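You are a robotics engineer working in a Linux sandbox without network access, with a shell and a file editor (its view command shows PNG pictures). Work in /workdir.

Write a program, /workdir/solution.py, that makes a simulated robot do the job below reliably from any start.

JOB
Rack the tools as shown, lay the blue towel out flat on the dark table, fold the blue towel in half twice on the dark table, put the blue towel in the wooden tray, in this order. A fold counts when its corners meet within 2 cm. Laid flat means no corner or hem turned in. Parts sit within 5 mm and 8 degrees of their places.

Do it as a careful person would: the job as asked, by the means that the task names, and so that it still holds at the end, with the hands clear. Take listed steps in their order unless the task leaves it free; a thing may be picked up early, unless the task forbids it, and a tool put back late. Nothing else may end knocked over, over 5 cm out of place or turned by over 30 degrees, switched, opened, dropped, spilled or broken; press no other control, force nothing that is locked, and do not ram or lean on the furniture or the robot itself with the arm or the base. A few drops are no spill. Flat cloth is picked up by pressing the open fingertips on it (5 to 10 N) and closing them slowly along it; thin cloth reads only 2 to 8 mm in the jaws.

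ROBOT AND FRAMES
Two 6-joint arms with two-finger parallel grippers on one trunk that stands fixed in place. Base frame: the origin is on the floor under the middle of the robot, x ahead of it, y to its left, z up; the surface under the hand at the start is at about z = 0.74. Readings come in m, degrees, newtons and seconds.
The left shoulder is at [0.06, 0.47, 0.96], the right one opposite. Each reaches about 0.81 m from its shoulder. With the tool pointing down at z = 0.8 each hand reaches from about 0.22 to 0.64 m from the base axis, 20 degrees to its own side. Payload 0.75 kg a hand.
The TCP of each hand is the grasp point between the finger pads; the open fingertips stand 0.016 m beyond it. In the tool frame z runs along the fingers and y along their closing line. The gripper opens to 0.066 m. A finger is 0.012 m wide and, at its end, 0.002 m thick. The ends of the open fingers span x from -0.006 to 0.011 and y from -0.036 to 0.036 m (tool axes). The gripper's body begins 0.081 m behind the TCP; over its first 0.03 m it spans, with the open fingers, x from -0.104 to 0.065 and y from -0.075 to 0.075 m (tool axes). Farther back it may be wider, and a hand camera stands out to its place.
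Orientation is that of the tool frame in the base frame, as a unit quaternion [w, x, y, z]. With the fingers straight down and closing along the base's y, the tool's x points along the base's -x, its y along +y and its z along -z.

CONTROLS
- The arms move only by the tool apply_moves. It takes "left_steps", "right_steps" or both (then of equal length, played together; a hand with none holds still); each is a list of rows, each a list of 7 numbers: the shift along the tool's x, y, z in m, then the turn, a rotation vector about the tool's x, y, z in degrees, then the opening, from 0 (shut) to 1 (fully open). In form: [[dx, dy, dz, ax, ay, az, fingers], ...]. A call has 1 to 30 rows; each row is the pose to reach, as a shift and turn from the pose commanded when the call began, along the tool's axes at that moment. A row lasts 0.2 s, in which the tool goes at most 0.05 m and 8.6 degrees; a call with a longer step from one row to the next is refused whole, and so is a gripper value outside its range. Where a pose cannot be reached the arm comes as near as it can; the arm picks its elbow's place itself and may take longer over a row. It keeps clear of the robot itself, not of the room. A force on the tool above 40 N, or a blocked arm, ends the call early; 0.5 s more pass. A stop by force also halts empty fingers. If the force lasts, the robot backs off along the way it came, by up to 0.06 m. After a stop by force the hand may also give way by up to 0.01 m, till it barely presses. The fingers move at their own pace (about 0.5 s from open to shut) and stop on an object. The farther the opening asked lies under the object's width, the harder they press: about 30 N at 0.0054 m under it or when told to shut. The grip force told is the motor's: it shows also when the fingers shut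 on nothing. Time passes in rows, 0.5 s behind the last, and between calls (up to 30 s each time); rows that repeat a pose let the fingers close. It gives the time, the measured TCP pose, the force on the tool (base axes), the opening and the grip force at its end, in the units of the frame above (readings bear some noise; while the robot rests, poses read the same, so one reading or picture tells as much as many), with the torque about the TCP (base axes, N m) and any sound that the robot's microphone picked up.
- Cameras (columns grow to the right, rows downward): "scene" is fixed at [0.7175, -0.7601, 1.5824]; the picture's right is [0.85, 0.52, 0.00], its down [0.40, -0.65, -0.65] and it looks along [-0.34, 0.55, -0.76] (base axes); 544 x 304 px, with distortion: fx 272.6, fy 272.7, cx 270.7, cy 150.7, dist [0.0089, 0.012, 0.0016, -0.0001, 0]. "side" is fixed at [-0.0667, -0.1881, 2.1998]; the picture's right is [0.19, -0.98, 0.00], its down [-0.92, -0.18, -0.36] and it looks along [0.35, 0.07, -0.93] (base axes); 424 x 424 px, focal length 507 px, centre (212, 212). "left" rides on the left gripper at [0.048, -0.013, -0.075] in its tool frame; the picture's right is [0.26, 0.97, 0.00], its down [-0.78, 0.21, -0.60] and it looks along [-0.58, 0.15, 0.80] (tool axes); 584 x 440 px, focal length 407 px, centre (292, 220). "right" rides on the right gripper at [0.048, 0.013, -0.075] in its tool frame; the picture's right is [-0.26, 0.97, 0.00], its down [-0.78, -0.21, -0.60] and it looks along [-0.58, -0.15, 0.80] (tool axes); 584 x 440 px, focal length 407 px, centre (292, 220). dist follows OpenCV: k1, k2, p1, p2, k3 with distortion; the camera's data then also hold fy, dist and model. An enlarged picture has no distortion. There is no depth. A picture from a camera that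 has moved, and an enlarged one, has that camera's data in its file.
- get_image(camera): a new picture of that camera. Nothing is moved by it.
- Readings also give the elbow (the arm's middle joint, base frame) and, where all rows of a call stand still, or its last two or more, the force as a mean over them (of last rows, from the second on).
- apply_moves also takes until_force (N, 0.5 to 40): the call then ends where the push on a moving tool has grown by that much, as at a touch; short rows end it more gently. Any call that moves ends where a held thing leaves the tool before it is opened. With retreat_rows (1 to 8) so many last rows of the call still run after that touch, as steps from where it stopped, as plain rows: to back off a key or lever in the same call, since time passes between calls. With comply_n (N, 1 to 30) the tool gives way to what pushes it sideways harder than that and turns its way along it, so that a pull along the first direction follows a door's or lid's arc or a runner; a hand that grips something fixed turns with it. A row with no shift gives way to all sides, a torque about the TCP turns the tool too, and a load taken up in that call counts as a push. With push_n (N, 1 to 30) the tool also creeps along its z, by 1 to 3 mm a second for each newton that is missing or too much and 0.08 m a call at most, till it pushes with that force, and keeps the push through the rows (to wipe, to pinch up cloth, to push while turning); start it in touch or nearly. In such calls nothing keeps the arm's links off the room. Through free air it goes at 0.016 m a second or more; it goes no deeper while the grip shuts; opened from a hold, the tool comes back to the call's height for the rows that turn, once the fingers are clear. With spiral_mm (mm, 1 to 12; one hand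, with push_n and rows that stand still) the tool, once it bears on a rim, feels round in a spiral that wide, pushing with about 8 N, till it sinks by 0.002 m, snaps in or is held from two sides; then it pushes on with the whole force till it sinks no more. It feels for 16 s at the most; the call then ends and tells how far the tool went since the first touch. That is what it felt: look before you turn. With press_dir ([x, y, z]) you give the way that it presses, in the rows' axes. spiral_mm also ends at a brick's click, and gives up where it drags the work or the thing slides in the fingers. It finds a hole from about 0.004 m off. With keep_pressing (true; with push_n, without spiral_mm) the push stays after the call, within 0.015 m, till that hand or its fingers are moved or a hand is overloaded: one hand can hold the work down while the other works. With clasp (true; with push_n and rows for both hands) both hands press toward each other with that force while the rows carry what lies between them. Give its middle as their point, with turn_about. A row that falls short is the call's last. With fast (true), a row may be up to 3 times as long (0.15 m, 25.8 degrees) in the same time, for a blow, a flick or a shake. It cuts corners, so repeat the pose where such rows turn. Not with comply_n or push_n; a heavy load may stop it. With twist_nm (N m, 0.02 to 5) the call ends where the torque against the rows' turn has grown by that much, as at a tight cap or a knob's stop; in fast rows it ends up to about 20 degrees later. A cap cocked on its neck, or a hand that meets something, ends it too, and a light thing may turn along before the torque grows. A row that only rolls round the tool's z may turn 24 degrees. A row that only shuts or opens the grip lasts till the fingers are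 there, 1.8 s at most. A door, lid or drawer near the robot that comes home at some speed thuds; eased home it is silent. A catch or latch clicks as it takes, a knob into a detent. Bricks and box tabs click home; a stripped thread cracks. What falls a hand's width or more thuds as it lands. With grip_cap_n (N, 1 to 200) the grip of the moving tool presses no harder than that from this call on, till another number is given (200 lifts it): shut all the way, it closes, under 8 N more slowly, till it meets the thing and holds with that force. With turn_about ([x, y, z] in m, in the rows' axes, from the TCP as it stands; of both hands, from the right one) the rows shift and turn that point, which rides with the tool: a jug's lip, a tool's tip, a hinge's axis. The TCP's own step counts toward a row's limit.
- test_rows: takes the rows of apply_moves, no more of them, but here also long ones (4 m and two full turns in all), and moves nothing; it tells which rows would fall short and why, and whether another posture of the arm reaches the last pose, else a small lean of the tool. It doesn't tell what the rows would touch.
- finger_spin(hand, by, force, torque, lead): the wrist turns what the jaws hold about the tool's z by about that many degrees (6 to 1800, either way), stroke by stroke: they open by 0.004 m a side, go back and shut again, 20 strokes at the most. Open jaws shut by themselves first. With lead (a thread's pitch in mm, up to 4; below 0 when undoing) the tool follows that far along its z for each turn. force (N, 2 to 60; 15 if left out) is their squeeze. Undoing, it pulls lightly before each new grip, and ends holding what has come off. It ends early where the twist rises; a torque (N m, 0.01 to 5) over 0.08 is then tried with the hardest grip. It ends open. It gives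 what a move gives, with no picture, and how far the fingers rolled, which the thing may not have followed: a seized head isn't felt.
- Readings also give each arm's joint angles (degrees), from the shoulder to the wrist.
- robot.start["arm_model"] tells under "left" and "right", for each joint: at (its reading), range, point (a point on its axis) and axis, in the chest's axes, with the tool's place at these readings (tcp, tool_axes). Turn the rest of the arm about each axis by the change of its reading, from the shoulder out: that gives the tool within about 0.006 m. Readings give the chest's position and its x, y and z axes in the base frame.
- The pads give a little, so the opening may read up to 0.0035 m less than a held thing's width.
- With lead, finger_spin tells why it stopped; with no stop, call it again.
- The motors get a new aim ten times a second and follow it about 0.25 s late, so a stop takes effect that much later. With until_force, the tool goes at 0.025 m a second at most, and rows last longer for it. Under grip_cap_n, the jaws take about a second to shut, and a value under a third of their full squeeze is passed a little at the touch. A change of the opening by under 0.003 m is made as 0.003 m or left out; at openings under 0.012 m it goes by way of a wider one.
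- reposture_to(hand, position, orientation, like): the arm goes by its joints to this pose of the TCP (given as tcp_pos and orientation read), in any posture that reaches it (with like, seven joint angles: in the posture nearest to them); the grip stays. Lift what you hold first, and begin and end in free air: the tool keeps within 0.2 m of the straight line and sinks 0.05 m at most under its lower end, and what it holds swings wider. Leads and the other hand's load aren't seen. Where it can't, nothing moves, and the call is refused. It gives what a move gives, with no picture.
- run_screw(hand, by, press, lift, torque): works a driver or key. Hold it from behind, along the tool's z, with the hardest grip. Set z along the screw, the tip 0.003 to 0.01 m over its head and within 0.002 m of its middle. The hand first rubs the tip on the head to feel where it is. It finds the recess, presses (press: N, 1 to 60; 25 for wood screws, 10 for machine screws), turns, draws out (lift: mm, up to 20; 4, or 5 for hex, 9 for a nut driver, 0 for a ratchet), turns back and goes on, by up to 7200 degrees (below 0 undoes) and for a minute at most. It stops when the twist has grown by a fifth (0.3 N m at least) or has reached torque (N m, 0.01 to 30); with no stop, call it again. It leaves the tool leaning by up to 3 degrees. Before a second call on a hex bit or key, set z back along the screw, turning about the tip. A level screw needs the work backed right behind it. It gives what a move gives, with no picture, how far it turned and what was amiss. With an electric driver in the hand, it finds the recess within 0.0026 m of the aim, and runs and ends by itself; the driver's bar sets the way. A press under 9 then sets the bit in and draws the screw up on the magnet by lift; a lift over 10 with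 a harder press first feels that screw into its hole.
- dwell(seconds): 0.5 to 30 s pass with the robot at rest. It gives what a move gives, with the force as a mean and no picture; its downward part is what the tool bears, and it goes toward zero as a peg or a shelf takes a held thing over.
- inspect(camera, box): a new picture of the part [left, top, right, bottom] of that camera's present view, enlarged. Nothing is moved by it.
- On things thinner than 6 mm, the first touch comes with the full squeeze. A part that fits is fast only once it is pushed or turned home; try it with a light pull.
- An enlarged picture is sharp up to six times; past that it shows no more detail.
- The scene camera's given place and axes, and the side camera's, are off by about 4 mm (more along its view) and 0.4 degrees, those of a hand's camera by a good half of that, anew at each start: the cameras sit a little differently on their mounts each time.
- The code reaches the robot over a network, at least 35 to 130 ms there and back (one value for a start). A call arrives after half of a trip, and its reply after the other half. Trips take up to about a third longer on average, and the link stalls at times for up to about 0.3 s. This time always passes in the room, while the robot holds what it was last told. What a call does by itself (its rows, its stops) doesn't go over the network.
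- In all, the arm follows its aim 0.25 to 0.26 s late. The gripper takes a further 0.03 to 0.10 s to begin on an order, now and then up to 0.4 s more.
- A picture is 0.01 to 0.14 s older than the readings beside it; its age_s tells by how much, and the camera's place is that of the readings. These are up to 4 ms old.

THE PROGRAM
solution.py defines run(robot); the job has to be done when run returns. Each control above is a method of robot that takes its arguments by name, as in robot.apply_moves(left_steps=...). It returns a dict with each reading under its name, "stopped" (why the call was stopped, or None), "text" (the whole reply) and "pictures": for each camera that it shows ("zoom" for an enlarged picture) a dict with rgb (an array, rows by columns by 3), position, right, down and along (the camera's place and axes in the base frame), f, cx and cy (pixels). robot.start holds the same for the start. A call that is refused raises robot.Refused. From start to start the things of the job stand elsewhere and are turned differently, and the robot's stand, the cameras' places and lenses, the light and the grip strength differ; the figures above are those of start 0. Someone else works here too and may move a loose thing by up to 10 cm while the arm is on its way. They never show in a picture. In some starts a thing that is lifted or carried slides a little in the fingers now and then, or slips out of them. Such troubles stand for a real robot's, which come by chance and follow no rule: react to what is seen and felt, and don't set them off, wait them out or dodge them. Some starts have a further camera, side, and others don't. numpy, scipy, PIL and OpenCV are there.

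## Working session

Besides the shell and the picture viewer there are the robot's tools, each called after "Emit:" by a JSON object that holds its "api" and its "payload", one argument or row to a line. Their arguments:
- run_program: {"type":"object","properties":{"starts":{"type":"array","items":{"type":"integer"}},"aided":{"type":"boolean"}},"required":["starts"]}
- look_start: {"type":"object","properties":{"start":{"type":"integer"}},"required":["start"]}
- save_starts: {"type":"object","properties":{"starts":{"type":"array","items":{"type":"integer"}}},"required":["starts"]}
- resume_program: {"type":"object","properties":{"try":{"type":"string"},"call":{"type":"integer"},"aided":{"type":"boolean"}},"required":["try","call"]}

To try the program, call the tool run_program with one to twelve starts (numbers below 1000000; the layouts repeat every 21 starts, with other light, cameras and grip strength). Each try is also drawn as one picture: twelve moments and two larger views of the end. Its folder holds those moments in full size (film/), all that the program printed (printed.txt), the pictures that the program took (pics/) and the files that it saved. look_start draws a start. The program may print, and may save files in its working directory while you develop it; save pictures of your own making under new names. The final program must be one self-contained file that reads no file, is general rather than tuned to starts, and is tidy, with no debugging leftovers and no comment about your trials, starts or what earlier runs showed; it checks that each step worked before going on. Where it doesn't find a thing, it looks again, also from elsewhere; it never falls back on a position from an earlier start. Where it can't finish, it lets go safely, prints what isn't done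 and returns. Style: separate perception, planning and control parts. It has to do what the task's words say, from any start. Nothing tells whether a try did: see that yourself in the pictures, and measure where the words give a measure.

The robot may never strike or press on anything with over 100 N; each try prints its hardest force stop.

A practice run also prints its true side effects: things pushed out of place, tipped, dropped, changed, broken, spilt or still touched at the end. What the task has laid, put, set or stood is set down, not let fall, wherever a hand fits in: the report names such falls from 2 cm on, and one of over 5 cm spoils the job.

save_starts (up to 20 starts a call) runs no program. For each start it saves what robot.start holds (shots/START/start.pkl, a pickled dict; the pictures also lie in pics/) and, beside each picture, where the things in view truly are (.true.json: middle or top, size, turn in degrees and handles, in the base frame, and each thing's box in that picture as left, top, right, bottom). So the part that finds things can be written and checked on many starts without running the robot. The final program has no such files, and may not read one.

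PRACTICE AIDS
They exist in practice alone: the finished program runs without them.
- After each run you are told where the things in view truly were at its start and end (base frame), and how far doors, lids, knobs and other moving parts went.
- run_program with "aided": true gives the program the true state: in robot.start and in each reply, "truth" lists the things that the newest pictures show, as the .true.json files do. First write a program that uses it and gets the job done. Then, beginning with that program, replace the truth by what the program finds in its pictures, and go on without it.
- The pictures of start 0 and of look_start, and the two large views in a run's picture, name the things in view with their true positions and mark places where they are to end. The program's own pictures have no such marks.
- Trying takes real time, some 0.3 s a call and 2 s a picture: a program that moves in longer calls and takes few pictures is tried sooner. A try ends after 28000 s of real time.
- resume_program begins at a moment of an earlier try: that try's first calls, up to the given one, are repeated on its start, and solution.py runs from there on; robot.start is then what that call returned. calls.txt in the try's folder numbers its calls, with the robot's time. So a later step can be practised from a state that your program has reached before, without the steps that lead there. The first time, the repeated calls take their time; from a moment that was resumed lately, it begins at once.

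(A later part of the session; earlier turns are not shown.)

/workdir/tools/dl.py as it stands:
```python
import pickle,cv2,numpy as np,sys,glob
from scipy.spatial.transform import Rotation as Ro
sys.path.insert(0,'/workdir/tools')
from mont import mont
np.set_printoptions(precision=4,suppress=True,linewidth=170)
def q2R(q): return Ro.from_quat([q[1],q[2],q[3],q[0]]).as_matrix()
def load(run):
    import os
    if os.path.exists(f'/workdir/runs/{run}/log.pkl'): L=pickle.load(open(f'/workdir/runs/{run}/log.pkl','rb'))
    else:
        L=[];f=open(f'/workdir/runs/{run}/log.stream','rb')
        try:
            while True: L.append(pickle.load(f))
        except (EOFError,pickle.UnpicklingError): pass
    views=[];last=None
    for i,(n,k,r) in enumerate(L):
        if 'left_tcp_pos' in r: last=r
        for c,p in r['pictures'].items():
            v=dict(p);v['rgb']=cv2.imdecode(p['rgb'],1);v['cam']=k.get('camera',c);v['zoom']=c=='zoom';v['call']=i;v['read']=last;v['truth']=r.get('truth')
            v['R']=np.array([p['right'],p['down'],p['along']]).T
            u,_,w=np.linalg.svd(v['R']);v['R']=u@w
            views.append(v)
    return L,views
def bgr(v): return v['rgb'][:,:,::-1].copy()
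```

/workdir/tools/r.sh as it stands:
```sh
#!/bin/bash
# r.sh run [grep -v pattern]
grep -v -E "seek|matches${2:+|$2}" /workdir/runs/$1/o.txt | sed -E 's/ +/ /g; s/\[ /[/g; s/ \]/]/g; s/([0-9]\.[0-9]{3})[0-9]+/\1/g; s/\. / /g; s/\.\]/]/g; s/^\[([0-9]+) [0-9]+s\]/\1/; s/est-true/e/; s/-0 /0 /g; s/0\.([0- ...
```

```bash
cd /workdir; cat src/r_towel.py
```

```text
# ======================================================================================
# Control: the towel
# ======================================================================================

class TowelWork:
    """Spreads, folds and puts away the towel."""

    def __init__(self, body, place):
        self.body, self.arms, self.planners, self.room = body, body.arms, body.planners, body.room
        self.place = place
        self.inner = {}
        self.misses = []

    def holds(self, hand):
        return self.arms[hand].grip == 0 and self.arms[hand].width > 0.001

    def park(self, *hands):
        goals = {}
        for hand in hands:
            model, place = self.body.models[hand], np.array([0.36, SIDE[hand] * 0.34, 1.06])
            goals[hand] = model.inverse(Pose(place, attitude(model.heading(place), 10.0)))
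        self.body.travel({hand: goal for hand, goal in goals.items() if np.abs(goal - self.arms[hand].command).max() > 1.0})

    def view_from_above(self, hand, place, distance, avoid=()):
        spot = at_height(place, TABLE_Z)
        goal = self.planners[hand].viewpoint(spot, distance, 10.0, avoid=avoid)
        if goal is None:
            return None
        self.body.travel({hand: goal}, hold=2, grips={hand: MAX_OPENING})
        return self.body.look(hand)

    def map_towel(self, hands=HANDS, least=2):
        """Look at the towel from above till its whole outline is seen."""
        views, target = [], self.place
        for _ in range(5):
            hand = min(hands, key=lambda h: length(target - self.body.models[h].shoulder[:2]) + 0.1 * sum(v.model.hand == h for v in views))
            if OTHER[hand] in hands and length(self.arms[OTHER[hand]].pose.p[:2] - target) < 0.25:
                self.park(OTHER[hand])
            view = self.view_from_above(hand, target, 0.40, [v.pose.p for v in views])
            if view is None:
                break
            views.append(view)
            towel = TowelMap(views)
            if not towel.found:
                continue
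            self.place, unseen = towel.centre, towel.unseen_rim()
            if len(unseen) < 10 and len(views) >= least:
                break
            target = towel.centre if len(unseen) < 10 else (towel.centre + unseen[np.argmax(length(unseen - towel.centre))]) / 2
        towel = TowelMap(views)
        note('MAP area %.3f misfit %.4f' % (towel.area / TOWEL_LONG / TOWEL_SHORT, towel.misfit(towel.rectangle().size)), towel.rectangle().size, [round(c.flaw, 1) for c in towel.corners()], corners(self.body.robot))  #DEV
        return towel

    def work_fingers(self, hands, openings, force, inward, **how):
        """Take the pressing fingers through these openings while the hands go so far toward their inner fingers."""
        first = self.arms[next(iter(hands))].grip
        t = (openings - first) / (openings[-1] - first + 1e-9)
        quiver = np.outer(np.arange(len(t)) % 2, np.eye(6)[5]) * 0.6 * (inward == 0)
        rows = {hand: resampled(self.arms[hand].model.straight(self.arms[hand].command, self.aim_inward(hand, inward)), t) + quiver for hand in hands}
        self.body.play(rows, dict.fromkeys(hands, openings), **self.body.pushing(hands, force), **how)

    def inward(self, hand):
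        return self.inner[hand] * unit(self.arms[hand].aim.R[:2, 1])

    def aim_inward(self, hand, distance):
        return Pose(self.arms[hand].aim.p + at_height(distance * self.inward(hand), 0.0), self.arms[hand].aim.R)

    def close_on_cloth(self, targets, force, anchored, opening=PINCH_OPENING):
        """From just above the targets: press the open fingertips on the cloth and close them slowly along it."""
        for height in (0.01, -0.001):
            self.body.settle({hand: raised(t, height) for hand, t in targets.items()}, grips=dict.fromkeys(targets, opening))
        self.body.press(targets, force, 4)
        for hand in targets: show(self.body, hand, 'pressed %s' % (self.arms[hand].pose.p - targets[hand].p))  #DEV
        self.work_fingers(targets, np.append(np.linspace(opening, 0.0, 9)[1:], [0.0] * 3), force, anchored * opening / 2, grip_cap_n=CLOTH_SQUEEZE)
        for cap in (0.8 * CLOTH_SQUEEZE, CLOTH_SQUEEZE):
            weak = [hand for hand in targets if self.holds(hand) and self.arms[hand].squeeze < 0.5 * CLOTH_SQUEEZE]
            if weak:
                self.body.set_grips(dict.fromkeys(weak, 0.0), grip_cap_n=cap)
        note('pinched', *['%s %.1f/%.0f' % (h, self.arms[h].width * 1e3, self.arms[h].squeeze) for h in targets])  #DEV

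    def hover(self, pinches):
        """Bring the open hands over their pinches; returns the tool poses on the cloth."""
        if pinches is None:
            note('no pinch plan')  #DEV
            raise Slip
        targets = {hand: self.body.models[hand].forward(pinch.posture) for hand, pinch in pinches.items()}
        self.inner.update({hand: pinch.inner for hand, pinch in pinches.items()})
        close = len(targets) == 2 and length(targets["left"].p - targets["right"].p) < 0.2
        for back, aside, height in [(0.02, 0.08, 0.09)] * bool(close) + [(0.0, 0.0, 0.06)]:
            self.body.travel({hand: self.body.models[hand].inverse(Pose(t.p + [-back, aside * SIDE[hand], height], t.R)) for hand, t in targets.items()},
                             hold=1, grips=dict.fromkeys(pinches, PINCH_OPENING), gap=0.02)
        return targets

    def pinch(self, targets, anchored=False):
        """Pinch the cloth below the hands; a hand that gets none of it tries again, with more weight on one finger."""
        self.body.settle({hand: raised(t, 0.028) for hand, t in targets.items()})
        for force, lean in ((8.0, 0.0), (10.0, 1.0), (10.0, -1.0)):
            self.close_on_cloth({hand: Pose(t.p, t.R @ turn(0, lean)) for hand, t in targets.items()}, force, anchored)
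            for hand in targets: self.body.look(hand)  #DEV
            targets = {hand: t for hand, t in targets.items() if not self.holds(hand)}
            if not targets:
                return
            self.open_on_cloth(targets, anchored * PINCH_OPENING / 2)
            self.body.lift(targets, 0.04)
        self.misses += [t.p[:2] for t in targets.values()]
        raise Slip

    def plan(self, places, **how):
        busy = any(self.holds(hand) for hand in HANDS if hand not in places)
        return plan_pinches(self.planners, places, other=None if busy else False, **how)

    def pinch_corner(self, hand, corner, later_turn=0.0):
        self.pinch(self.hover(self.plan({hand: (corner.place + GRIP_MIDDLE * corner.inward, corner.inward, 0.0, later_turn)})))

    def lower(self, hands, height, shift=np.zeros(2), floor=CLOTH_Z):
        """Bring the fingertips down to this height over the floor."""
        self.body.settle({hand: tool_at(at_height(self.arms[hand].fingertip[:2] + shift, floor + height), self.arms[hand].pose.R) for hand in hands})

    def open_on_cloth(self, hands, outward):
        """Opened while they press and go so far outward, the fingers pull their pleat smooth again."""
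        self.work_fingers(hands, np.append(np.linspace(0.012, PINCH_OPENING, 7), PINCH_OPENING), 5.0, -outward, grip_cap_n=NO_CAP)

    def let_go(self, hands):
        """Open the fingers and draw them up."""
        self.body.set_grips(dict.fromkeys(hands, 0.025), grip_cap_n=NO_CAP)
        self.body.lift(hands, 0.09)

    def land_corners(self):
        """Come down inward, so that the free tips trail and lie outward; then smooth the corners and let go."""
        for height, inward in ((0.012, 0.016), (-0.001, 0.002)):
            self.body.settle({hand: tool_at(at_height(arm.fingertip[:2] + inward * self.inward(hand), CLOTH_Z + height), arm.pose.R)
                              for hand, arm in self.arms.items()})
        self.body.press(HANDS, 5.0, 3)
        note('laid', corners(self.body.robot) if self.body.look('scene') else 0, [(self.arms[h].fingertip[:2] * 1e3).round() for h in HANDS])  #DEV
        self.open_on_cloth(HANDS, PINCH_OPENING / 2 + 0.018)
        self.body.lift(HANDS, 0.09)

    def yaws(self, turned=0.0):
        return {hand: yaw_of(arm.aim.R) + turned for hand, arm in self.arms.items()}

    def carry(self, middle, z, apart, yaws, speed=0.15, hold=0, upright=False):
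        """Bring the hands either side of the middle, so far apart from right to left; their distance changes evenly."""
        goals = plan_holds(self.planners, {hand: at_height(middle + SIDE[hand] * apart / 2, z) for hand in yaws}, yaws, upright)
        paths = {hand: self.body.models[hand].glide(self.arms[hand].command, goal) for hand, goal in goals.items()}
        if len(goals) == 2:
            t = np.linspace(0.0, 1.0, PATH_POINTS)[:, None]
            tools = {hand: self.body.models[hand].forward(paths[hand]) for hand in HANDS}
            left, right = (tools[hand].p + tools[hand].R @ FINGERTIP for hand in HANDS)
            span = unit(left - right) * ((1 - t) * length(left[0] - right[0]) + t * length(apart))
            paths = {hand: self.body.models[hand].glide(paths[hand][0], goals[hand], (left + right + SIDE[hand] * span) / 2 - tools[hand].R @ FINGERTIP)
                     for hand in HANDS}
        self.body.follow(paths, speed, hold)
        if not all(self.holds(hand) for hand in goals):
            note('LOST')  #DEV
            raise Slip

    def lay(self, yaws, end, way, drop, apart=np.zeros(2), run_in=0.06, floor=CLOTH_Z, wipe=False, corners_held=False):
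        """Let the cloth hang by its drop, then draw it down along the way so that the hands stop about the end."""
        hands = sorted(yaws)
        tips = np.array([self.arms[hand].fingertip[:2] for hand in hands])
        start = end - (drop + run_in) * way
        stations = [(start, drop + 0.06, apart), (start + 0.2 * run_in * way, drop + 0.005, apart), (end - drop * way, drop - 0.02, apart)]
        if wipe:
            start, abreast = end - way * (end[0] - BEFORE_TABLE) / way[0], np.array([0.0, length(apart)])
            height = min(drop - 0.05, length(end - start) - 0.11)
            stations = [(start, drop + 0.08, abreast), (start, height, abreast), (end - (height + 0.025) * way, height, apart)]
        span = unit(tips[0] - tips[-1]) * min(length(tips[0] - tips[-1]), length(apart))
        for height, speed in ((0.05, 0.1), (drop + 0.09, 0.18)):
            self.carry(tips.mean(0), floor + height, span, {hand: self.yaws()[hand] for hand in hands}, speed)
        for n, (middle, height, span) in enumerate(stations):
            turned = wrap(bearing(span) - bearing(apart))
            self.carry(middle, floor + height, span, {hand: yaw + turned for hand, yaw in yaws.items()}, 0.12 if n else 0.15, hold=0 if n else 3)
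            if n == 0: note('hung', corners(self.body.robot) if self.body.look('scene') else 0)  #DEV
        if corners_held:
            self.carry(end - 0.01 * way, floor + 0.04, apart, yaws, 0.10, upright=True)
            return
        self.carry(end - 0.02 * way, floor + 0.025, apart, yaws, 0.10, upright=True)
        self.lower(hands, 0.007, 0.02 * way, floor)
        note('down', corners(self.body.robot) if self.body.look('scene') else 0, [(self.arms[h].fingertip[:2] * 1e3).round() for h in hands])  #DEV

    def set_down(self, centre):
        """Put on the table whatever the hands still hold, and open them."""
        idle = [hand for hand in HANDS if not self.holds(hand)]
        for hand in idle:
            if self.arms[hand].grip == 0 or self.arms[hand].fingertip[2] < TABLE_Z + 0.03:
                self.let_go([hand])
        for hand in HANDS:
            arm = self.arms[hand]
            if self.holds(hand) and arm.fingertip[2] > TABLE_Z + 0.08:
                self.park(*idle)
                with suppress(Slip):
                    for z in (max(arm.fingertip[2], TABLE_Z + 0.40), TABLE_Z + 0.04):
                        self.carry(centre + [0.03, 0.05 * SIDE[hand]], z, np.zeros(2), {hand: self.yaws()[hand]})
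            if arm.grip == 0:
                self.let_go([hand])

    def pick_heap(self, towel):
        """Pinch an outer tip of the heap with the right hand."""
        rim = towel.outline[::6]
        share, inward, _ = towel.around(rim)
        places = rim + 0.04 * inward
        cost = 12.0 * share + sum(2.0 * (length(places - miss) < 0.04) for miss in self.misses)
        found = self.plan({"right": (places, inward, cost)})
        if found is None:
            raise Trouble("the towel is out of reach")
        self.park("left")
        self.pinch(self.hover(found))

    def hang_and_draw(self, tip, way):
        """Let the towel hang from the right hand, then draw it over the table's edge so that its lowest tip trails."""
        arm, none = self.arms["right"], np.zeros(2)
        shoulder, here = arm.model.shoulder[:2], arm.fingertip[:2]
        entry = tip - way * (tip[0] - BEFORE_TABLE) / way[0]
        self.carry(shoulder + unit(here - shoulder) * min(length(here - shoulder), 0.58), 1.20, none, {"right": self.yaws()["right"]}, 0.2)
        for place, z in ((entry, 1.19), (entry, 1.04), (tip + 0.06 * way, 1.04), (tip + 0.38 * way, 0.775)):
            self.carry(place, z, none, {"right": bearing(way) + 90.0 * np.sign(self.inner["right"])}, 0.18)
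        self.lower(["right"], 0.006, 0.015 * way)

    def trailing_corner(self, target, way):
        """The far end of the towel that the right hand has drawn out, as the left hand's camera shows it."""
        views = []
        for _ in range(3):
            views.append(self.view_from_above("left", target, 0.30, [v.pose.p for v in views]))
            if views[-1] is None:
                break
            towel = TowelMap(views)
            if not towel.found:
                target = target + 0.08 * way
                continue
            target = towel.outline[np.argmax(length(towel.outline - self.arms["right"].fingertip[:2]))]
            tip = towel.tip_near(target, 0.02)
            if tip is not None:
                return towel.corner(tip)
        raise Slip

    def hold_two_points(self, towel):
        """Draw the towel out by tip after tip till a true corner trails, and take that with the left hand as well."""
        tip, way = plan_lane(self.planners, self.room)
        self.pick_heap(towel)
        for worst in (2.8, 3.5, np.inf):
            self.hang_and_draw(tip, way)
            corner = self.trailing_corner(tip + 0.03 * way, way)
            reach = length(corner.place - self.arms["right"].fingertip[:2])
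            note('tip', corner, reach, corners(self.body.robot))  #DEV
            if reach > 0.29 and corner.flaw < worst:
                self.pinch_corner("left", corner, wrap(-90.0 - bearing(corner.inward)))
                return corner
            self.let_go(["right"])
            self.park("left")
            self.pinch_corner("right", corner)
        raise Slip

    def wing_corner(self, expected):
        """The true corner near this place whose long edge runs to the left hand."""
        views, held = [], self.arms["left"].fingertip[:2]
        for _ in range(2):
            views.append(self.view_from_above("right", expected, 0.30, [v.pose.p for v in views]))
            towel = views[-1] and TowelMap(views)
            if not (towel and towel.found):
                break
            note('wing', towel.corners(), expected, corners(self.body.robot))  #DEV
            for corner in sorted(towel.corners(), key=lambda c: c.flaw):
                if corner.flaw < 1.6 and length(corner.place - held) > 0.26 and corner.long_edge @ unit(held - corner.place) > 0.85:
                    return corner
        raise Slip

    def open_out(self, towel, centre, way):
        """Lay the towel doubled between two far points, take both ends of a long edge and lay it again from those."""
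        corner = self.hold_two_points(towel)
        sideways = across(way)
        handed = np.sign(across(corner.inward) @ corner.long_edge)
        trailing = handed * way  # the wing with the long edge falls on this side, on top of the other
        line = (self.arms["right"].fingertip - self.arms["left"].fingertip)[:2]
        slant = np.clip(handed * wrap(bearing(corner.long_edge) - bearing(line)), 10.0, 45.0)
        edge_yaw = self.yaws()["left"] + wrap(bearing(-sideways) - bearing(corner.long_edge))
        yaws = {"left": edge_yaw + handed * slant, "right": bearing(sideways) - 90.0 * np.sign(self.inner["right"])}
        span = min(length(line) + 0.012, TOWEL_DIAGONAL - 2 * GRIP_DEPTH)
        self.lay(yaws, centre - 0.10 * trailing, -trailing, 0.21, span * sideways, wipe=handed < 0)
        self.let_go(["right"])
        wing = self.wing_corner(self.arms["left"].fingertip[:2] + 0.32 * direction(bearing(-sideways) + handed * slant))
        turned = wrap(bearing(sideways) - bearing(wing.long_edge))
        self.pinch_corner("right", wing, turned)
        self.lay_flat({"left": edge_yaw, "right": self.yaws(turned)["right"]}, centre, trailing, TOWEL_LONG)

    def lay_flat(self, yaws, centre, way, hem):
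        """Lay the towel down from the two hands that hold this length of a long edge."""
        drop = np.hypot(TOWEL_SHORT - GRIP_INSET, TOWEL_LONG - hem)
        apart = (hem - 2 * GRIP_INSET) * across(way) * np.sign(way[0])
        self.lay(yaws, centre + (drop - TOWEL_SHORT / 2) * way, way, drop, apart, wipe=way[0] > 0, corners_held=True)
        self.land_corners()

    def lay_again(self, towel, centre, way):
        """Take the best open stretch of a long edge by its ends, and lay the towel down from it with the same face up.

        Returns False if there is no such stretch within reach.
        """
        hems = [hem for hem in towel.hems() if hem.length > 0.25]
        note('hems', [(h.length, [(e.place, e.flaw) for e in h.ends]) for h in hems])  #DEV
        for hem in sorted(hems, key=lambda h: 0.02 * sum(end.flaw for end in h.ends) - min(h.length, TOWEL_LONG)):
            ends = dict(zip(HANDS, sorted(hem.ends, key=lambda end: -end.place @ across(way))))
            turns = {hand: wrap(bearing(-SIDE[hand] * across(way)) - bearing(end.long_edge)) for hand, end in ends.items()}
            found = self.plan({hand: (end.place + GRIP_MIDDLE * end.inward, end.inward, 0.0, turns[hand]) for hand, end in ends.items()}, anchored=True)
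            if found is None:
                continue
            self.pinch(self.hover(found), anchored=True)
            forward = np.sign(across(ends["left"].long_edge) @ -ends["left"].inward)
            self.lay_flat({hand: self.yaws(turns[hand])[hand] for hand in HANDS}, centre, forward * way, min(hem.length, TOWEL_LONG))
            return True
        return False

    def spread(self, centre, way):
        """Work the towel till it lies flat, and return its map."""
        relaid_at, shortfall = 0.0, 0.015
        for _ in range(12):
            towel = self.map_towel()
            if towel.is_flat(shortfall):
                return towel
            share = towel.area / (TOWEL_LONG * TOWEL_SHORT)
            shortfall = min(shortfall + 0.005 * (share > 0.96), 0.025)
            hopeful = share > 0.9 or share > max(0.55, relaid_at + 0.03)
            with suppress(Slip):
                relaid_at = share
                if not (hopeful and self.lay_again(towel, centre, way)):
                    relaid_at = 0.0
                    self.open_out(towel, centre, way)
            self.set_down(centre)
            self.place = centre
        raise Trouble("the towel does not come to lie flat")

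    def hover_over_line(self, ends, way):
        """Bring a hand over each end of a line, to pinch along the way; returns the targets and the span from right to left."""
        plans = [(self.plan({"left": (left, way), "right": (right, way)}, slack=0.0), left - right) for left, right in (ends, ends[::-1])]
        found, apart = min(plans, key=lambda plan: sum(pinch.cost for pinch in plan[0].values()) if plan[0] else np.inf)
        return self.hover(found), apart

    def lay_doubled(self, size, apart, centre, onward):
        """Draw down cloth of this length that hangs by its middle line, so that its halves lie on each other."""
        note('gathered', corners(self.body.robot), spread_of(self.body.robot))  #DEV
        drop = (size - PINCH_OPENING) / 2
        yaws = self.yaws(wrap(bearing(across(onward)) - bearing(apart)))
        self.lay(yaws, centre + (drop - size / 4) * onward, onward, drop, length(apart) * across(onward), wipe=True)
        self.let_go(HANDS)

    def fold_sheet(self, towel, centre, onward):
        """Fold the flat towel lengthwise; its middle stripe guides the pinches."""
        box = towel.rectangle()
        along, way = box.axes
        targets, apart = self.hover_over_line([towel.middle_line(box.centre + side * (box.size[0] / 2 - 0.025) * along, way) for side in (1, -1)], way)
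        bias = towel.middle_from_stripe(way)
        for hand, target in targets.items():
            step = way_to_stripe([self.body.look(hand)], (target.p + target.R @ FINGERTIP)[:2], way)
            note('stripe', hand, step, bias)  #DEV
            if step is not None:
                targets[hand] = Pose(target.p + at_height((step + bias) * way, 0.0), target.R)
        self.pinch(targets)
        self.lay_doubled(box.size[1], apart, centre, onward)

    def fold_strip(self, towel, open_side, centre):
        """Fold the strip across. The hand at its closed edge raises a ridge of both layers, which the other then takes."""
        box = towel.rectangle()
        way, outward = box.axes[0], box.axes[1] * np.sign(box.axes[1] @ open_side)
        ends = [towel.middle_line(box.centre + step * outward, way) for step in (box.size[1] / 2 - 0.028, 0.015 - box.size[1] / 2)]
        targets, apart = self.hover_over_line(ends, way)
        second, first = HANDS if apart @ outward > 0 else HANDS[::-1]
        self.body.settle({second: raised(targets[second], 0.04)})
        self.pinch({first: targets[first]})
        if VAR.get('lift'): self.lower([first], VAR['lift'])  #DEV
        self.body.look(second); note('first', corners(self.body.robot))  #DEV
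        self.close_on_cloth({second: targets[second]}, VAR.get('F', 8.0), False, VAR.get('open', PINCH_OPENING))
        self.body.look(second)  #DEV
        self.lay_doubled(box.size[0], apart, centre, direction(0.0))

    def into_tray(self, towel, tray):
        """Take the folded towel by its last fold and draw it over the tray's rim."""
        box = towel.rectangle()
        outward = box.axes[0] * np.sign(box.axes[0][0])
        edge = towel.middle_line(box.centre + (box.size[0] / 2 - 0.03) * outward, across(outward)) + 0.03 * outward
        self.park("left")
        self.pinch(self.hover(self.plan({"right": (edge - 0.02 * outward, -outward)}, slack=0.0, anchored=True)), anchored=True)
        arm, drop, none = self.arms["right"], TOWEL_LONG / 2 - 0.025, np.zeros(2)
        yaw = min((bearing(tray.axes[0]) + side for side in (-90.0, 90.0)), key=lambda yaw: abs(wrap(yaw - arm.model.heading(tray.centre))))
        way = tray.axes[0] * np.sign(tray.axes[0][1])
        rim = tray.centre - 0.12 * way
        for height in (0.05, drop + 0.10):
            self.carry(arm.fingertip[:2] - 0.3 * min(height, 0.1) * outward, TABLE_Z + height, none, {"right": self.yaws()["right"]})
        for along, height in ((-0.04, drop + 0.09), (-0.04, drop + 0.015), (0.10, 0.09), (0.18, 0.035)):
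            self.carry(rim + along * way, TABLE_Z + height, none, {"right": yaw}, hold=2 * (along < 0))
            note('tray', corners(self.body.robot) if self.body.look('scene') else 0)  #DEV
        self.lower(["right"], 0.008, 0.01 * way, TABLE_Z + 0.008)
        self.let_go(["right"])
```

```bash
cd /workdir; cat src/e_towel_sight.py src/h_towel_plan.py
```

```text
# ======================================================================================
# Perception: the towel
# ======================================================================================

TOWEL_LONG, TOWEL_SHORT = 0.365, 0.265
TOWEL_DIAGONAL = float(np.hypot(TOWEL_LONG, TOWEL_SHORT))
CLOTH_Z = TABLE_Z + 0.002


def disc(radius):
    return cv2.getStructuringElement(cv2.MORPH_ELLIPSE, (2 * int(round(radius)) + 1,) * 2)


def largest_part(mask):
    labels, count = ndimage.label(mask)
    return labels == 1 + np.argmax(np.bincount(labels.ravel())[1:]) if count else mask > 0


def warmth(view):
    """Logarithm of red over blue at each pixel."""
    rgb = cv2.GaussianBlur(view.rgb.astype(np.float32), (0, 0), 0.6) + 8.0
    return np.log(rgb[..., 0] / rgb[..., 2])


def blue_part(view):
    rgb = cv2.GaussianBlur(view.rgb.astype(np.float32), (0, 0), 1.0)
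    blue = (warmth(view) < -0.1) & (rgb[..., 2] > rgb[..., 1]) & (rgb[..., 2] > 35)
    return cv2.morphologyEx(blue.astype(np.uint8), cv2.MORPH_OPEN, disc(1))


def cloth_part(view, distance):
    """Pixels of the towel where it lies about so far off against the table, and how white each pixel is (0 to 1)."""
    per_metre = view.K[0, 0] / distance
    blue, warm = blue_part(view), warmth(view)
    body = cv2.morphologyEx(blue, cv2.MORPH_CLOSE, disc(0.008 * per_metre))
    near = cv2.dilate(body, disc(0.010 * per_metre))
    stripes = (cv2.erode(body - blue, disc(1)) & view.clear) > 0
    ground = ((cv2.dilate(near, disc(0.015 * per_metre)) - near) & view.clear) > 0
    if stripes.sum() < 20 or ground.sum() < 20:
        return body, np.zeros_like(warm)
    white = np.median(warm[stripes])
    pale = warm < (white + np.median(warm[ground])) / 2
    darkest = cv2.erode(cv2.GaussianBlur(warm, (0, 0), 1.0), disc(0.009 * per_metre))
    return (cv2.morphologyEx(body | (near & pale), cv2.MORPH_OPEN, disc(1)),
            np.clip((warm - darkest) / np.maximum(white - darkest, 0.08), 0.0, 1.0))


def way_to_stripe(views, place, way):
    """How far along the way from this place the nearest white stripe lies; None if none shows."""
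    steps = np.arange(-0.05, 0.05, 0.0005)
    spots = at_height(place + steps[:, None, None] * way + np.linspace(-0.008, 0.012, 6)[:, None] * across(way), CLOTH_Z)
    view = max(views, key=lambda v: v.sees(spots).mean())
    profile = view.sample(warmth(view), view.project(spots)[0]).mean(1)
    ridge = ndimage.gaussian_filter1d(profile, 5.0) - ndimage.gaussian_filter1d(profile, 25.0)
    best = np.argmax(ridge * (np.abs(steps) < 0.021))
    return steps[best] if view.sees(spots[max(best - 20, 0):best + 20]).mean() > 0.9 and abs(steps[best]) < 0.02 else None


Tip = namedtuple("Tip", "place inward angle")
Corner = namedtuple("Corner", "place inward long_edge flaw")
Hem = namedtuple("Hem", "ends length")
Rectangle = namedtuple("Rectangle", "centre axes size")


class TowelMap:
    """The towel's outline on the table, from one or more views."""

    def __init__(self, views, z=CLOTH_Z, chart=Chart((0.20, -0.90), (1.0, 0.55), 0.0015)):
        self.views, self.chart = views, chart
        votes, weights = np.zeros((2,) + chart.shape, np.float32)
        self.whiteness, best = np.zeros((2,) + chart.shape, np.float32)
        places = chart.places()
        for view in views:
            height = view.pose.p[2] - z
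            weight = view.coverage(chart, z, 0.5) * (height ** 2 / (height ** 2 + length(places - view.pose.p[:2]) ** 2)) ** 4
            cloth, whiteness = cloth_part(view, 1.15 * height)
            votes += weight * view.flatten(cloth * 255, chart, z) / 255.0
            self.whiteness[weight > best] = view.flatten(whiteness, chart, z)[weight > best]
            best = np.maximum(best, weight)
            weights += weight
        self.seen = weights > 0
        self.mask = ndimage.binary_fill_holes(largest_part(votes > 0.55 * weights))
        self.area = self.mask.sum() * chart.step ** 2
        self.found = self.area > 0.001
        if self.found:
            contour = max(cv2.findContours(self.mask.astype(np.uint8), cv2.RETR_EXTERNAL, cv2.CHAIN_APPROX_NONE)[0], key=len)
            self.outline = chart.place(contour[:, 0, ::-1])
            self.centre = places[self.mask].mean(0)

    def unseen_rim(self):
        """Places next to the outline that no view shows."""
        rim = cv2.dilate(self.mask.astype(np.uint8), disc(5)) > 0
        return self.chart.place(np.argwhere(rim & ~self.seen))

    def around(self, places, radius=0.03):
        """Within the radius of each place: the share of cloth, the way toward it and the share that is seen."""
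        offsets = (np.argwhere(disc(8)) - 8) * radius / 8
        spots = np.asarray(places)[..., None, :] + offsets
        cloth = self.chart.sample(self.mask, spots)
        return cloth.mean(-1), unit(cloth @ offsets), self.chart.sample(self.seen, spots).mean(-1)

    def tips(self):
        """The pointed places of the outline that are in full view, sharpest first."""
        share, inward, seen = self.around(self.outline)
        share = ndimage.gaussian_filter1d(share, 1.5, mode="wrap")
        peaks = (share == ndimage.minimum_filter1d(share, int(0.04 / self.chart.step), mode="wrap")) & (share < 0.42) & (seen > 0.8)
        return sorted((Tip(self.outline[i], inward[i], 360.0 * share[i]) for i in np.flatnonzero(peaks)), key=lambda c: c.angle)

    def tip_near(self, place, reach):
        return min((c for c in self.tips() if length(c.place - place) < reach), key=lambda c: length(c.place - place), default=None)

    def stripes_near(self, place):
        """The direction of the stripes on the cloth round this place."""
        chart = Chart.around(place, 0.045, 0.001)
        inside = cv2.erode((self.chart.sample(self.mask, chart.places()) > 0.9).astype(np.uint8), disc(3))
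        total = 0j
        for view in self.views:
            shade = cv2.GaussianBlur(view.flatten(warmth(view), chart, CLOTH_Z), (0, 0), 1.0)
            slope = np.gradient(shade, axis=0) + 1j * np.gradient(shade, axis=1)
            total += (slope ** 2)[(inside & cv2.erode(view.coverage(chart).astype(np.uint8), disc(3))) > 0].sum()
        return across(direction(np.degrees(np.angle(total)) / 2))

    def corner(self, tip):
        """The tip as a corner of the towel. Its flaw is under 1 if it looks like a true one that lies flat."""
        first = np.argmin(length(self.outline - tip.place))
        middles, edges, crooked = [], [], []
        for step in (1, -1):
            run = self.outline[(first + step * np.arange(45)) % len(self.outline)]
            run = run[np.abs(length(run - tip.place) - 0.029) < 0.021]
            if len(run) < 5:
                return Corner(tip.place, tip.inward, across(tip.inward), np.inf)
            middles.append(run.mean(0))
            edge = np.linalg.svd(run - middles[-1])[2][0]
            edges.append(edge * np.sign(edge @ (middles[-1] - tip.place)))
            crooked.append(np.std(run @ across(edge)))
        normals = across(np.array(edges))
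        meeting = np.linalg.lstsq(normals, (normals * middles).sum(1), rcond=None)[0]
        stripes = self.stripes_near(tip.place + 0.035 * tip.inward)
        skew = np.abs(normals @ stripes)
        flaws = (abs(edges[0] @ edges[1]) / 0.3, skew.min() / 0.25, length(meeting - tip.place) / 0.008, max(crooked) / 0.0018)
        return Corner(meeting if flaws[2] < 1 else tip.place, unit(edges[0] + edges[1]), edges[np.argmin(skew)], max(flaws))

    def corners(self):
        return [self.corner(tip) for tip in self.tips()]

    def hems(self):
        """The stretches of the outline where a long edge lies open: a stripe runs along it at a set depth."""
        rim = ndimage.gaussian_filter1d(self.outline, 2.0, axis=0, mode="wrap")
        along = unit(np.roll(rim, -5, 0) - np.roll(rim, 5, 0))
        inward = across(along) * np.sign(self.chart.sample(self.mask, rim + 0.006 * across(along)).mean() - 0.5)
        depths = np.arange(0.001, 0.028, 0.001)
        white = self.chart.sample(self.whiteness, rim[:, None] + depths[:, None] * inward[:, None]) > 0.5
        deepest = (white * depths).max(1)
        corners = [c for c in self.corners() if c.flaw < 1.3]
        hems = [Hem([a, b], length(a.place - b.place)) for a, b in combinations(corners, 2)
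                if abs(length(a.place - b.place) - TOWEL_LONG) < 0.03
                and min(a.long_edge @ unit(b.place - a.place), b.long_edge @ unit(a.place - b.place)) > 0.9
                and across(a.long_edge) @ a.inward * (across(b.long_edge) @ b.inward) < 0]
        for low, high in ((0.0015, 0.008), (0.0095, 0.018)):
            good = ndimage.median_filter((deepest > low) & (deepest < high), 25, mode="wrap")
            order = np.roll(np.arange(len(rim)), -np.argmin(good))
            for (part,) in ndimage.find_objects(ndimage.label(good[order])[0]):
                run = order[part]
                if len(run) < 60:
                    continue
                ends = []
                for piece in (run[:24], run[:-25:-1]):
                    edge = unit(rim[piece[-1]] - rim[piece[6]])
                    rough = Corner(rim[piece[0]], unit(edge + unit(inward[piece[6:]].mean(0))), edge, 2.0)
                    ends.append(next((c for c in corners if length(c.place - rough.place) < 0.035 and c.long_edge @ edge > 0.9), rough))
                line = np.concatenate([[ends[0].place], rim[run[20:-20:10]], [ends[1].place]])
                hems.append(Hem(ends, length(np.diff(line, axis=0)).sum()))
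        return hems

    def gaps(self, places):
        """How far these places are from the outline."""
        return length(np.asarray(places)[..., None, :] - self.outline).min(-1)

    def misfit(self, size):
        """How far the outline is from being a rectangle of this size, the longer side first."""
        box = self.rectangle()
        return max(np.abs(box.size - size).max(), self.gaps(box.centre + (square_rim(21) * box.size) @ box.axes).max())

    def is_flat(self, shortfall):
        """Whether the whole towel shows, with four square corners and edges that lack no more than so much."""
        box = self.rectangle()
        corners = self.outline[((self.outline - box.centre) @ box.axes.T @ [[1, 1, -1, -1], [1, -1, -1, 1]]).argmax(0)]
        share, _, seen = self.around(corners, 0.02)
        edges = length(corners - np.roll(corners, -1, 0)) - [TOWEL_SHORT, TOWEL_LONG] * 2
        return self.area > 0.96 * TOWEL_LONG * TOWEL_SHORT and share.max() < 0.375 and seen.min() > 0.75 and edges.min() > -shortfall

    def middle_line(self, place, way):
        """The middle of the cloth on the line through this place."""
        steps = np.arange(-0.25, 0.25, 0.001)
        line = place + steps[:, None] * way
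        cloth = self.chart.sample(self.mask, line[:, None] + np.linspace(-0.015, 0.015, 7)[:, None] * across(way)).mean(1)
        return cloth @ line / cloth.sum()

    def middle_from_stripe(self, way):
        """How far along the way the towel's middle line lies from the stripe next to it."""
        found = [way_to_stripe(self.views, self.middle_line(self.centre + side * across(way), way), way) for side in np.linspace(-0.1, 0.1, 7)]
        return np.clip(-np.median([step for step in found if step is not None] or 0.0), -0.004, 0.004)

    def rectangle(self):
        """The smallest rectangle round the outline; its first axis is the longer one."""
        centre, size, angle = cv2.minAreaRect(self.outline.astype(np.float32))
        if size[0] < size[1]:
            size, angle = size[::-1], angle + 90.0
        return Rectangle(np.array(centre), turn(2, angle)[:2, :2].T, np.array(size))


# ======================================================================================
# Planning: where and how to work the towel
# ======================================================================================

PINCH_OPENING = 0.056
CLOTH_SQUEEZE = 15.0
GRIP_DEPTH = 0.082  # from a corner's tip to the inner finger
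GRIP_MIDDLE = GRIP_DEPTH - PINCH_OPENING / 2
TILT_CREEP = 0.00012  # for each degree of tilt, pressed fingers end so much farther out
GRIP_INSET = GRIP_DEPTH * np.sqrt(0.5)
BEFORE_TABLE = TABLE_FRONT - 0.04  # cloth that hangs here is wiped straight by the table's edge as it is drawn on

# A posture on the cloth, and the side (along the tool's y) of the inner finger.
Pinch = namedtuple("Pinch", "posture inner cost")


def beyond_reach(planner, places, reach):
    return np.maximum(length(places - planner.model.shoulder[:2]) - reach, 0.0)


def plan_lane(planners, room):
    """A free strip along which the right hand can draw out the towel: where its tip is to end, and the direction."""
    x, y, angle = options(np.arange(0.33, 0.44, 0.01), np.arange(-0.12, 0.20, 0.01), np.arange(-60.0, -19.0, 5.0))
    tip, way = np.stack([x, y], -1), direction(angle)
    entry = tip - way * ((x - BEFORE_TABLE) / way[:, 0])[:, None]
    strip = entry[:, None] + np.linspace(0.0, 1.0, 14)[:, None] * (tip + 0.39 * way - entry)[:, None]
    cost = np.maximum(0.10 - room.distance(at_height(strip, TABLE_Z), ["base plate"]), 0.0).max(-1)
    cost += 2.0 * (beyond_reach(planners["right"], entry, 0.70) + beyond_reach(planners["right"], strip[:, -1], 0.66)
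                   + beyond_reach(planners["left"], tip + 0.06 * way, 0.58))
    best = np.argmin(cost + 0.01 * np.abs(angle + 45.0) / 20 + 0.05 * length(tip - [0.36, 0.04]))
    return tip[best], way[best]


def laying_cost(planners, room, centre, way, depth, width, inset):
    """How awkward it is to draw cloth of this size to each place, with the hands so far in from its far corners."""
    half = np.array([depth, width]) / 2
    entry = centre - way * ((centre[:, 0] - TABLE_FRONT) / way[:, 0])[:, None]
    cost = 2.0 * room.crowding(centre, way, half, 0.04) + 0.5 * room.crowding(entry, np.tile([1.0, 0.0], (len(way), 1)), (0.06, half[1]), 0.03)
    cost += (np.maximum(TABLE_FRONT + 0.03 - centre[:, 0] + np.abs(way) @ half, 0.0) / 0.025) ** 2
    for hand in HANDS:
        hold = centre + (half[0] - inset) * way + SIDE[hand] * (half[1] - inset) * across(way)
        cost += (beyond_reach(planners[hand], hold, 0.56) / 0.06) ** 2 + room.crowding(hold, way, 0.0, 0.10, over=0.85)
    return cost


def plan_spot(planners, room):
    """Middle of the place for the flat towel, and the way from its near to its far long edge."""
    x, y, angle = options(np.arange(0.40, 0.51, 0.005), np.arange(-0.20, 0.16, 0.01), np.arange(-30.0, 31.0, 5.0))
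    centre, way = np.stack([x, y], -1), direction(angle)
    cost = laying_cost(planners, room, centre, way, TOWEL_SHORT + 0.01, TOWEL_LONG + 0.01, GRIP_INSET)
    cost += 0.1 * room.crowding(centre, way, (0.75 * TOWEL_SHORT, TOWEL_LONG / 2), 0.08)
    best = np.argmin(cost + 0.05 * np.abs(angle) / 30 + 0.2 * length(centre - [0.43, -0.02]))
    return centre[best], way[best]


def pinch_choices(planner, places, inward, cost=0.0, later_turn=0.0, slack=25.0, anchored=False, z=CLOTH_Z, **how):
    """Postures for a pinch at one of the places that closes about along the inward way, the best first.

    The fingers start either side of the place and meet there; if anchored, they meet where the inner one starts.
    """
    places, inward = np.atleast_2d(places), np.atleast_2d(inward)
    index, flip, off, tilt = options(np.arange(len(places)), (-90.0, 90.0), np.unique(np.linspace(-slack, slack, 11)), np.arange(-24.0, 43.0, 6.0))
    closing = bearing(inward)[index] + off
    follow = direction(closing) * anchored * PINCH_OPENING / 2
    creep = direction(closing + flip) * TILT_CREEP * tilt[:, None]
    poses = tool_at(at_height(places[index] - creep, z), attitude(closing + flip, tilt))
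    roll = wrap(closing + flip - planner.model.heading(places[index]))
    cost = (np.broadcast_to(cost, len(places))[index] + np.abs(off) / 20 + np.abs(tilt) / 30 + np.abs(roll) / 200
            + np.maximum(np.maximum(np.abs(roll), np.abs(roll + later_turn)) - 110.0, 0.0) / 20)
    cost += 10.0 * (planner.usable(Pose(poses.p + at_height(follow, 0.0), poses.R))[1] < 0)
    return [Pinch(choice.posture, -np.sign(flip[choice.index]), choice.cost)
            for choice in planner.ranked(poses, cost, gap=0.006, most=40, opening=PINCH_OPENING, touch_table=True, **how)]


def plan_pinches(planners, places, **how):
    """A Pinch for each hand at its (places, inward ways[, cost, later turn]), or None."""
    return choose_together(planners, {hand: pinch_choices(planners[hand], *place, **how) for hand, place in places.items()})


def hold_choices(planner, place, yaw, slack, upright):
    """Postures with the fingertips at the place and about this yaw; if upright, both tips are at the same height."""
    heading, now = planner.model.heading(place), planner.arm.aim.R[:, 2]
    off, toward, angle = options(np.linspace(-slack, slack, 5), (0.0, 180.0) if upright else np.arange(-80.0, 81.0, 20.0), np.arange(0.0, 100.0, 6.0))
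    poses = tool_at(place, tipped(yaw + off, toward + (yaw + off if upright else heading), angle))
    cost = np.abs(off) / 15 + angle / 40 + length(poses.R[:, :, 2] - now) * 2.0
    return planner.ranked(poses, cost, gap=0.005, most=60, touch_table=True, other=False)


def plan_holds(planners, places, yaws, upright=False):
    """Postures in which the hands hold the cloth at these places."""
    for slack, level in ((10.0, upright), (10.0, False), (60.0, False)):
        found = choose_together(planners, {hand: hold_choices(planners[hand], places[hand], yaw, slack, level) for hand, yaw in yaws.items()})
        if found is not None:
            return {hand: choice.posture for hand, choice in found.items()}
    note("no hold", places, yaws, {h: len(hold_choices(planners[h], places[h], yaws[h], 60.0, False)) for h in yaws})  #DEV
    raise Trouble("the arms cannot hold the towel there")


def plan_strip(planners, room):
    """Middle of the place for the once folded towel, and the way from its open edge to its fold.

    Both hands have to reach its middle line, one behind the other, also if it comes to lie a little off.
    """
    x, y, angle = options(np.arange(0.35, 0.47, 0.01), np.arange(-0.14, 0.15, 0.01), np.arange(-40.0, 41.0, 5.0))
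    centre, way = np.stack([x, y], -1), direction(angle)
    cost = laying_cost(planners, room, centre, way, TOWEL_SHORT / 2 + 0.01, TOWEL_LONG + 0.01, 0.025)
    far_side = np.where(y + 0.003 * angle > 0, 1.0, -1.0)
    for hand in HANDS:
        cost += (beyond_reach(planners[hand], centre + (0.05 * SIDE[hand] * far_side)[:, None] * way, 0.53) / 0.05) ** 2
    cost += (np.maximum(30.0 - angle * far_side, 0.0) / 25) ** 2
    for i in np.argsort(cost)[:60]:
        side = far_side[i] * 0.045 * way[i]
        if all(plan_pinches(planners, {hand: (centre[i] + off + SIDE[hand] * side, across(way[i])) for hand in HANDS}, slack=0.0, other=False)
               for off in ([0.015, 0.015], [0.015, -0.015])):
            return centre[i], way[i]
    return centre[np.argmin(cost)], way[np.argmin(cost)]


def plan_packet(planners, room):
    """Middle of the place for the twice folded towel, which is drawn straight ahead, and the right hand takes from there."""
    centre = np.stack(options([0.38], np.arange(-0.12, 0.10, 0.01)), -1)
    cost = laying_cost(planners, room, centre, np.tile([1.0, 0.0], (len(centre), 1)), TOWEL_LONG / 2, TOWEL_SHORT / 2 + 0.04, 0.04)
    return centre[np.argmin(cost + (beyond_reach(planners["right"], centre + [TOWEL_LONG / 4, 0.0], 0.54) / 0.05) ** 2)]
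```

```bash
cd /workdir; ls runs | tail -12; cat tools/jl.py tools/sh.py tools/fake.py; for s in 2 11 15; do echo == $s; tools/r.sh 037_start$s miss | tail -8; done
```

```text
035_start7
036_start0
036_start20
036_start7
037_start11
037_start15
037_start18
037_start2
037_start20
037_start4
037_start7
037_start9
import sys
from lib import *
import pickle
def load(run):
    L=[];f=open(f'/workdir/runs/{run}/log.stream','rb')
    while True:
        try: L.append(pickle.load(f))
        except EOFError: break
    return L
def series(run,h='left'):
    L=load(run);s=L[0][2];s=dict(s);s['pictures']={c:{**p} for c,p in s['pictures'].items()}
    m=ArmModel(h,s)
    def rd(r):
        w,x,y,z=r[h+'_orientation'];P=Pose(np.array(r[h+'_tcp_pos']),Rotation.from_quat([x,y,z,w]).as_matrix());return P,m.true_joints(P,r[h+'_joint angles'])
    C,_=rd(s);out=[]
    for n,(name,k,r) in enumerate(L[1:],1):
        if name=='apply_moves' and h+'_steps' in k:
            row=np.array(k[h+'_steps'][-1]);C=Pose(C.p+C.R@row[:3],C.R@from_rotvec(row[3:6]));P,q=rd(r)
            out.append((n,m.inverse(C),q,np.array(r[h+'_force']),np.array(r[h+'_wrist_torque']),len(k[h+'_steps'])))
    return m,out
def jac(m,q):
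    P=m.forward(q);J=np.zeros((6,6))
    for j in range(6):
        Q=m.forward(q+.01*np.eye(6)[j]);J[:3,j]=(Q.p-P.p)/np.radians(.01);J[3:,j]=to_rotvec(Q.R@P.R.T)/.01
    return J
import sys
from lib import *
# usage: sh.py cols scale run:calls,... ...
cols=int(sys.argv[1]);sc=float(sys.argv[2]);ims=[];lab=[]
for a in sys.argv[3:]:
    run,calls=a.split(':');L,M,V=allviews(run,('left','right','scene','side'));S=[]
    for c in calls.split(','):
        if '-' in c: a,b=c.split('-');S+=range(int(a),int(b or 9999)+1)
        else: S.append(int(c))
    for c in S:
        if c not in V: continue
        v=V[c];im=v.rgb.copy();t=tr(v,'blue towel');hand=v.cam in HANDS
        im=up(im) if hand else im[:,:,::-1].copy()
        if t and not os.environ.get('NOT'):
            for k,p in enumerate(t['own_corners']):
                q,d=v.project(np.array(p))
                if d<=0.01: continue
                q=np.array(v.size)-1-q if hand else q;q=tuple(int(x) for x in q);cv2.circle(im,q,4,(0,0,255),1);cv2.putText(im,str(k),(q[0]+5,q[1]),0,.5,(0,0,255),1)
        ims.append(im);lab.append(f"{run.split('start')[1]}:{c} {v.cam}")
mont(ims,'/workdir/view/a.png',cols,sc,lab)
# kinematic stand-in for smoke tests of motion code
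from lib import *
class Fake:
    class Refused(Exception): pass
    def __init__(s,n):
        s.start=pickle.load(open(f'/workdir/shots/{n}/start.pkl','rb'));s.M={h:ArmModel(h,s.start) for h in HANDS};s.t=0
        s.P={h:Pose(np.array(s.start[h+'_tcp_pos']),q2R(s.start[h+'_orientation'])) for h in HANDS};s.w=dict.fromkeys(HANDS,.066);s.thick=.004
    def rep(s):
        r={'t':s.t,'stopped':None,'pictures':{},'text':''}
        for h in HANDS:
            x,y,z,w=Rotation.from_matrix(s.P[h].R).as_quat();q=s.M[h].inverse(s.P[h])
            r.update({h+'_tcp_pos':s.P[h].p,h+'_orientation':[w,x,y,z],h+'_force':[0,0,0],h+'_gripper_width':max(s.w[h],s.thick),h+'_finger_force':0,h+'_joint angles':np.insert(q,2,0)})
        return r
    def apply_moves(s,**k):
        for h in HANDS:
            if h+'_steps' in k:
                r=np.array(k[h+'_steps']);assert len(r)<=30;R=from_rotvec(np.vstack([[0,0,0],r[:,3:6]]));P=np.vstack([[0,0,0],r[:,:3]])
                assert length(np.diff(P,axis=0)).max()<=.05 and length(to_rotvec(np.swapaxes(R[:-1],1,2)@R[1:])).max()<=8.6,'step'
                p,R0=s.P[h];q=s.M[h].inverse(Pose(p+P@R0.T,R0@R));e=s.M[h].ease(q).min()
                if e<-3: print('UNEASY',h,e,q[np.argmin(s.M[h].ease(q))])
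                s.P[h]=Pose(p+R0@P[-1],R0@R[-1]);s.w[h]=r[-1,6]*.066
        s.t+=len(r)*.2+.5;return s.rep()
    def dwell(s,seconds): s.t+=seconds;return s.rep()
    def reposture_to(s,hand,position,orientation,like): s.P[hand]=Pose(np.array(position),q2R(orientation));return s.rep()
    def get_image(s,camera):
        p=dict(s.start['pictures'].get(camera))
        if camera in HANDS:
            m=s.M[camera];P=s.P[camera];R=P.R@m.mount.R;p.update(position=P.p+P.R@m.mount.p+m.camera_bias,right=R[:,0],down=R[:,1],along=R[:,2])
        return {'pictures':{camera:p}}
== 2
91 in -1.0 True [0 0] foot .838 tilt 0/0
94 check .61 [-1.1 .9 0] e [-1.3 -1.6 0] tilt .0/0 SEAT [-.1 -1.4] foot .838 tilt 0
94 == RACK cap left -6.0 97.5 .9 tilt 6
96 sight cap 1.04 [-.465 .670 0]
98 sight cap .81 [.328 -.035 0]
104 gripped .034 fit .68 [.5 0 -.7] e [-1.2 -.8 -.6] tilt .0/1
106 held .85 [.5 0 -.5] [.4 -3.1 0] e [-1.8 -.4 .4] tilt 2.9/1
106 FAIL cap Trouble('the left arm finds no free way') [' File "solution.py", line 1128, in route']
== 11
27 wall .642
27 == RACK shaker left -12.0 67.5 1.2 tilt 12
29 sight shaker 1.08 [-.235 -.131 0]
31 sight shaker 1.17 [-.225 .192 0]
37 gripped .056 fit 1.04 [-.2 0 -.1] e [2 3.6 0] tilt .0/0
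39 held .67 [1.6 0 5.1] [.6 -24.2 -0] e [-6.2 -7.1 11.9] tilt 24.0/5
39 FAIL shaker Trouble('the left arm finds no free way') [' File "solution.py", line 1128, in route']
== 15
160 in -.6 False [-.5 1.6] foot .748 tilt 1
163 check .92 [1.1 -1.3 0] e [6 -6.8 .5] tilt .0/0 SEAT [-.5 1.6] foot .748 tilt 0
163 == RACK muddler left -7.5 67.5 .3 tilt 6
165 sight muddler .79 [2.092 -.325 0]
167 sight muddler .76 [-2.291 -.450 0]
173 gripped .022 fit .88 [-.8 0 1.3] e [7.3 -4.1 0] tilt .0/1
175 held .88 [1.1 0 -1.8] [.1 -1.6 -0] e [7.5 -4.2 1.2] tilt 1.7/1
175 FAIL muddler Trouble('the left arm finds no free way') [' File "solution.py", line 1128, in route']
```

```bash
cd /workdir; ls -la runs/037_start2 | head -30; cat tools/lib.py; du -sh runs; df -h /workdir | tail -1
```

```text
total 16272
drwxr-xr-x   4 agent agent     4096 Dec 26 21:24 .
drwxr-xr-x 122 agent agent     4096 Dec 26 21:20 ..
-rw-r--r--   1 agent agent     2313 Jan  1  1970 calls.txt
drwxr-xr-x   2 agent agent     4096 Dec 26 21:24 film
-rw-r--r--   1 agent agent  1442338 Jan  1  1970 film.png
-rw-r--r--   1 agent agent 15051133 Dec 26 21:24 log.stream
-rw-r--r--   1 agent agent     5492 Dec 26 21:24 o.txt
drwxr-xr-x   2 agent agent     4096 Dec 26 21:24 pics
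-rw-r--r--   1 agent agent       16 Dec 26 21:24 printed.txt
-rw-r--r--   1 agent agent   130205 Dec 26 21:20 solution.py
import sys,glob,os
os.environ.setdefault('OMP_NUM_THREADS','1');os.environ.setdefault('OPENBLAS_NUM_THREADS','1')
sys.path.insert(0,'/workdir/tools')
from dl import *
for f in sorted(glob.glob('/workdir/src/*.py')): exec(compile(open(f).read(),f,'exec'))
def start_of(L):
    s=dict(L[0][2]);s['pictures']={c:{**p,'rgb':cv2.imdecode(p['rgb'],1)} for c,p in s['pictures'].items()};return s
def models_of(L):
    s=start_of(L);return {h:ArmModel(h,s) for h in HANDS}
def mkview(v,models):
    h=v['cam'];V=View(v,models.get(h),v['read'][h+'_gripper_width'] if h in HANDS else 0);V.call=v['call'];V.cam=h;V.truth=v.get('truth');V.read=v['read'];return V

def allviews(run,cams=HANDS):
    L,V=load(run);M=models_of(L)
    e=[r['errors'] for _,_,r in L if 'errors' in r]
    if e:
        for h in HANDS: M[h].errors=e[-1][h]
    elif os.path.exists(f'/workdir/runs/{run}/cal.pkl'):
        for h,x in pickle.load(open(f'/workdir/runs/{run}/cal.pkl','rb')).items(): M[h].errors=x
    return L,M,{v['call']:mkview(v,M) for v in V if v['cam'] in cams and v['call']>0 and not v['zoom']}
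def tr(v,name):
    for t in v.truth or []:
        if t['name']==name and 'top' not in t: return t
def up(im): return np.ascontiguousarray(im[::-1,::-1,::-1] if im.ndim==3 else im[::-1,::-1])
def truth(L,last=False):
    T={}
    for _,_,r in (L if last else L[::-1]):
        for t in r.get('truth') or []: T[t['name']+('T' if 'top' in t else '')]=t
    return T
3.0G	runs
/dev/vda        252G  4.9G   77G   6% /
```

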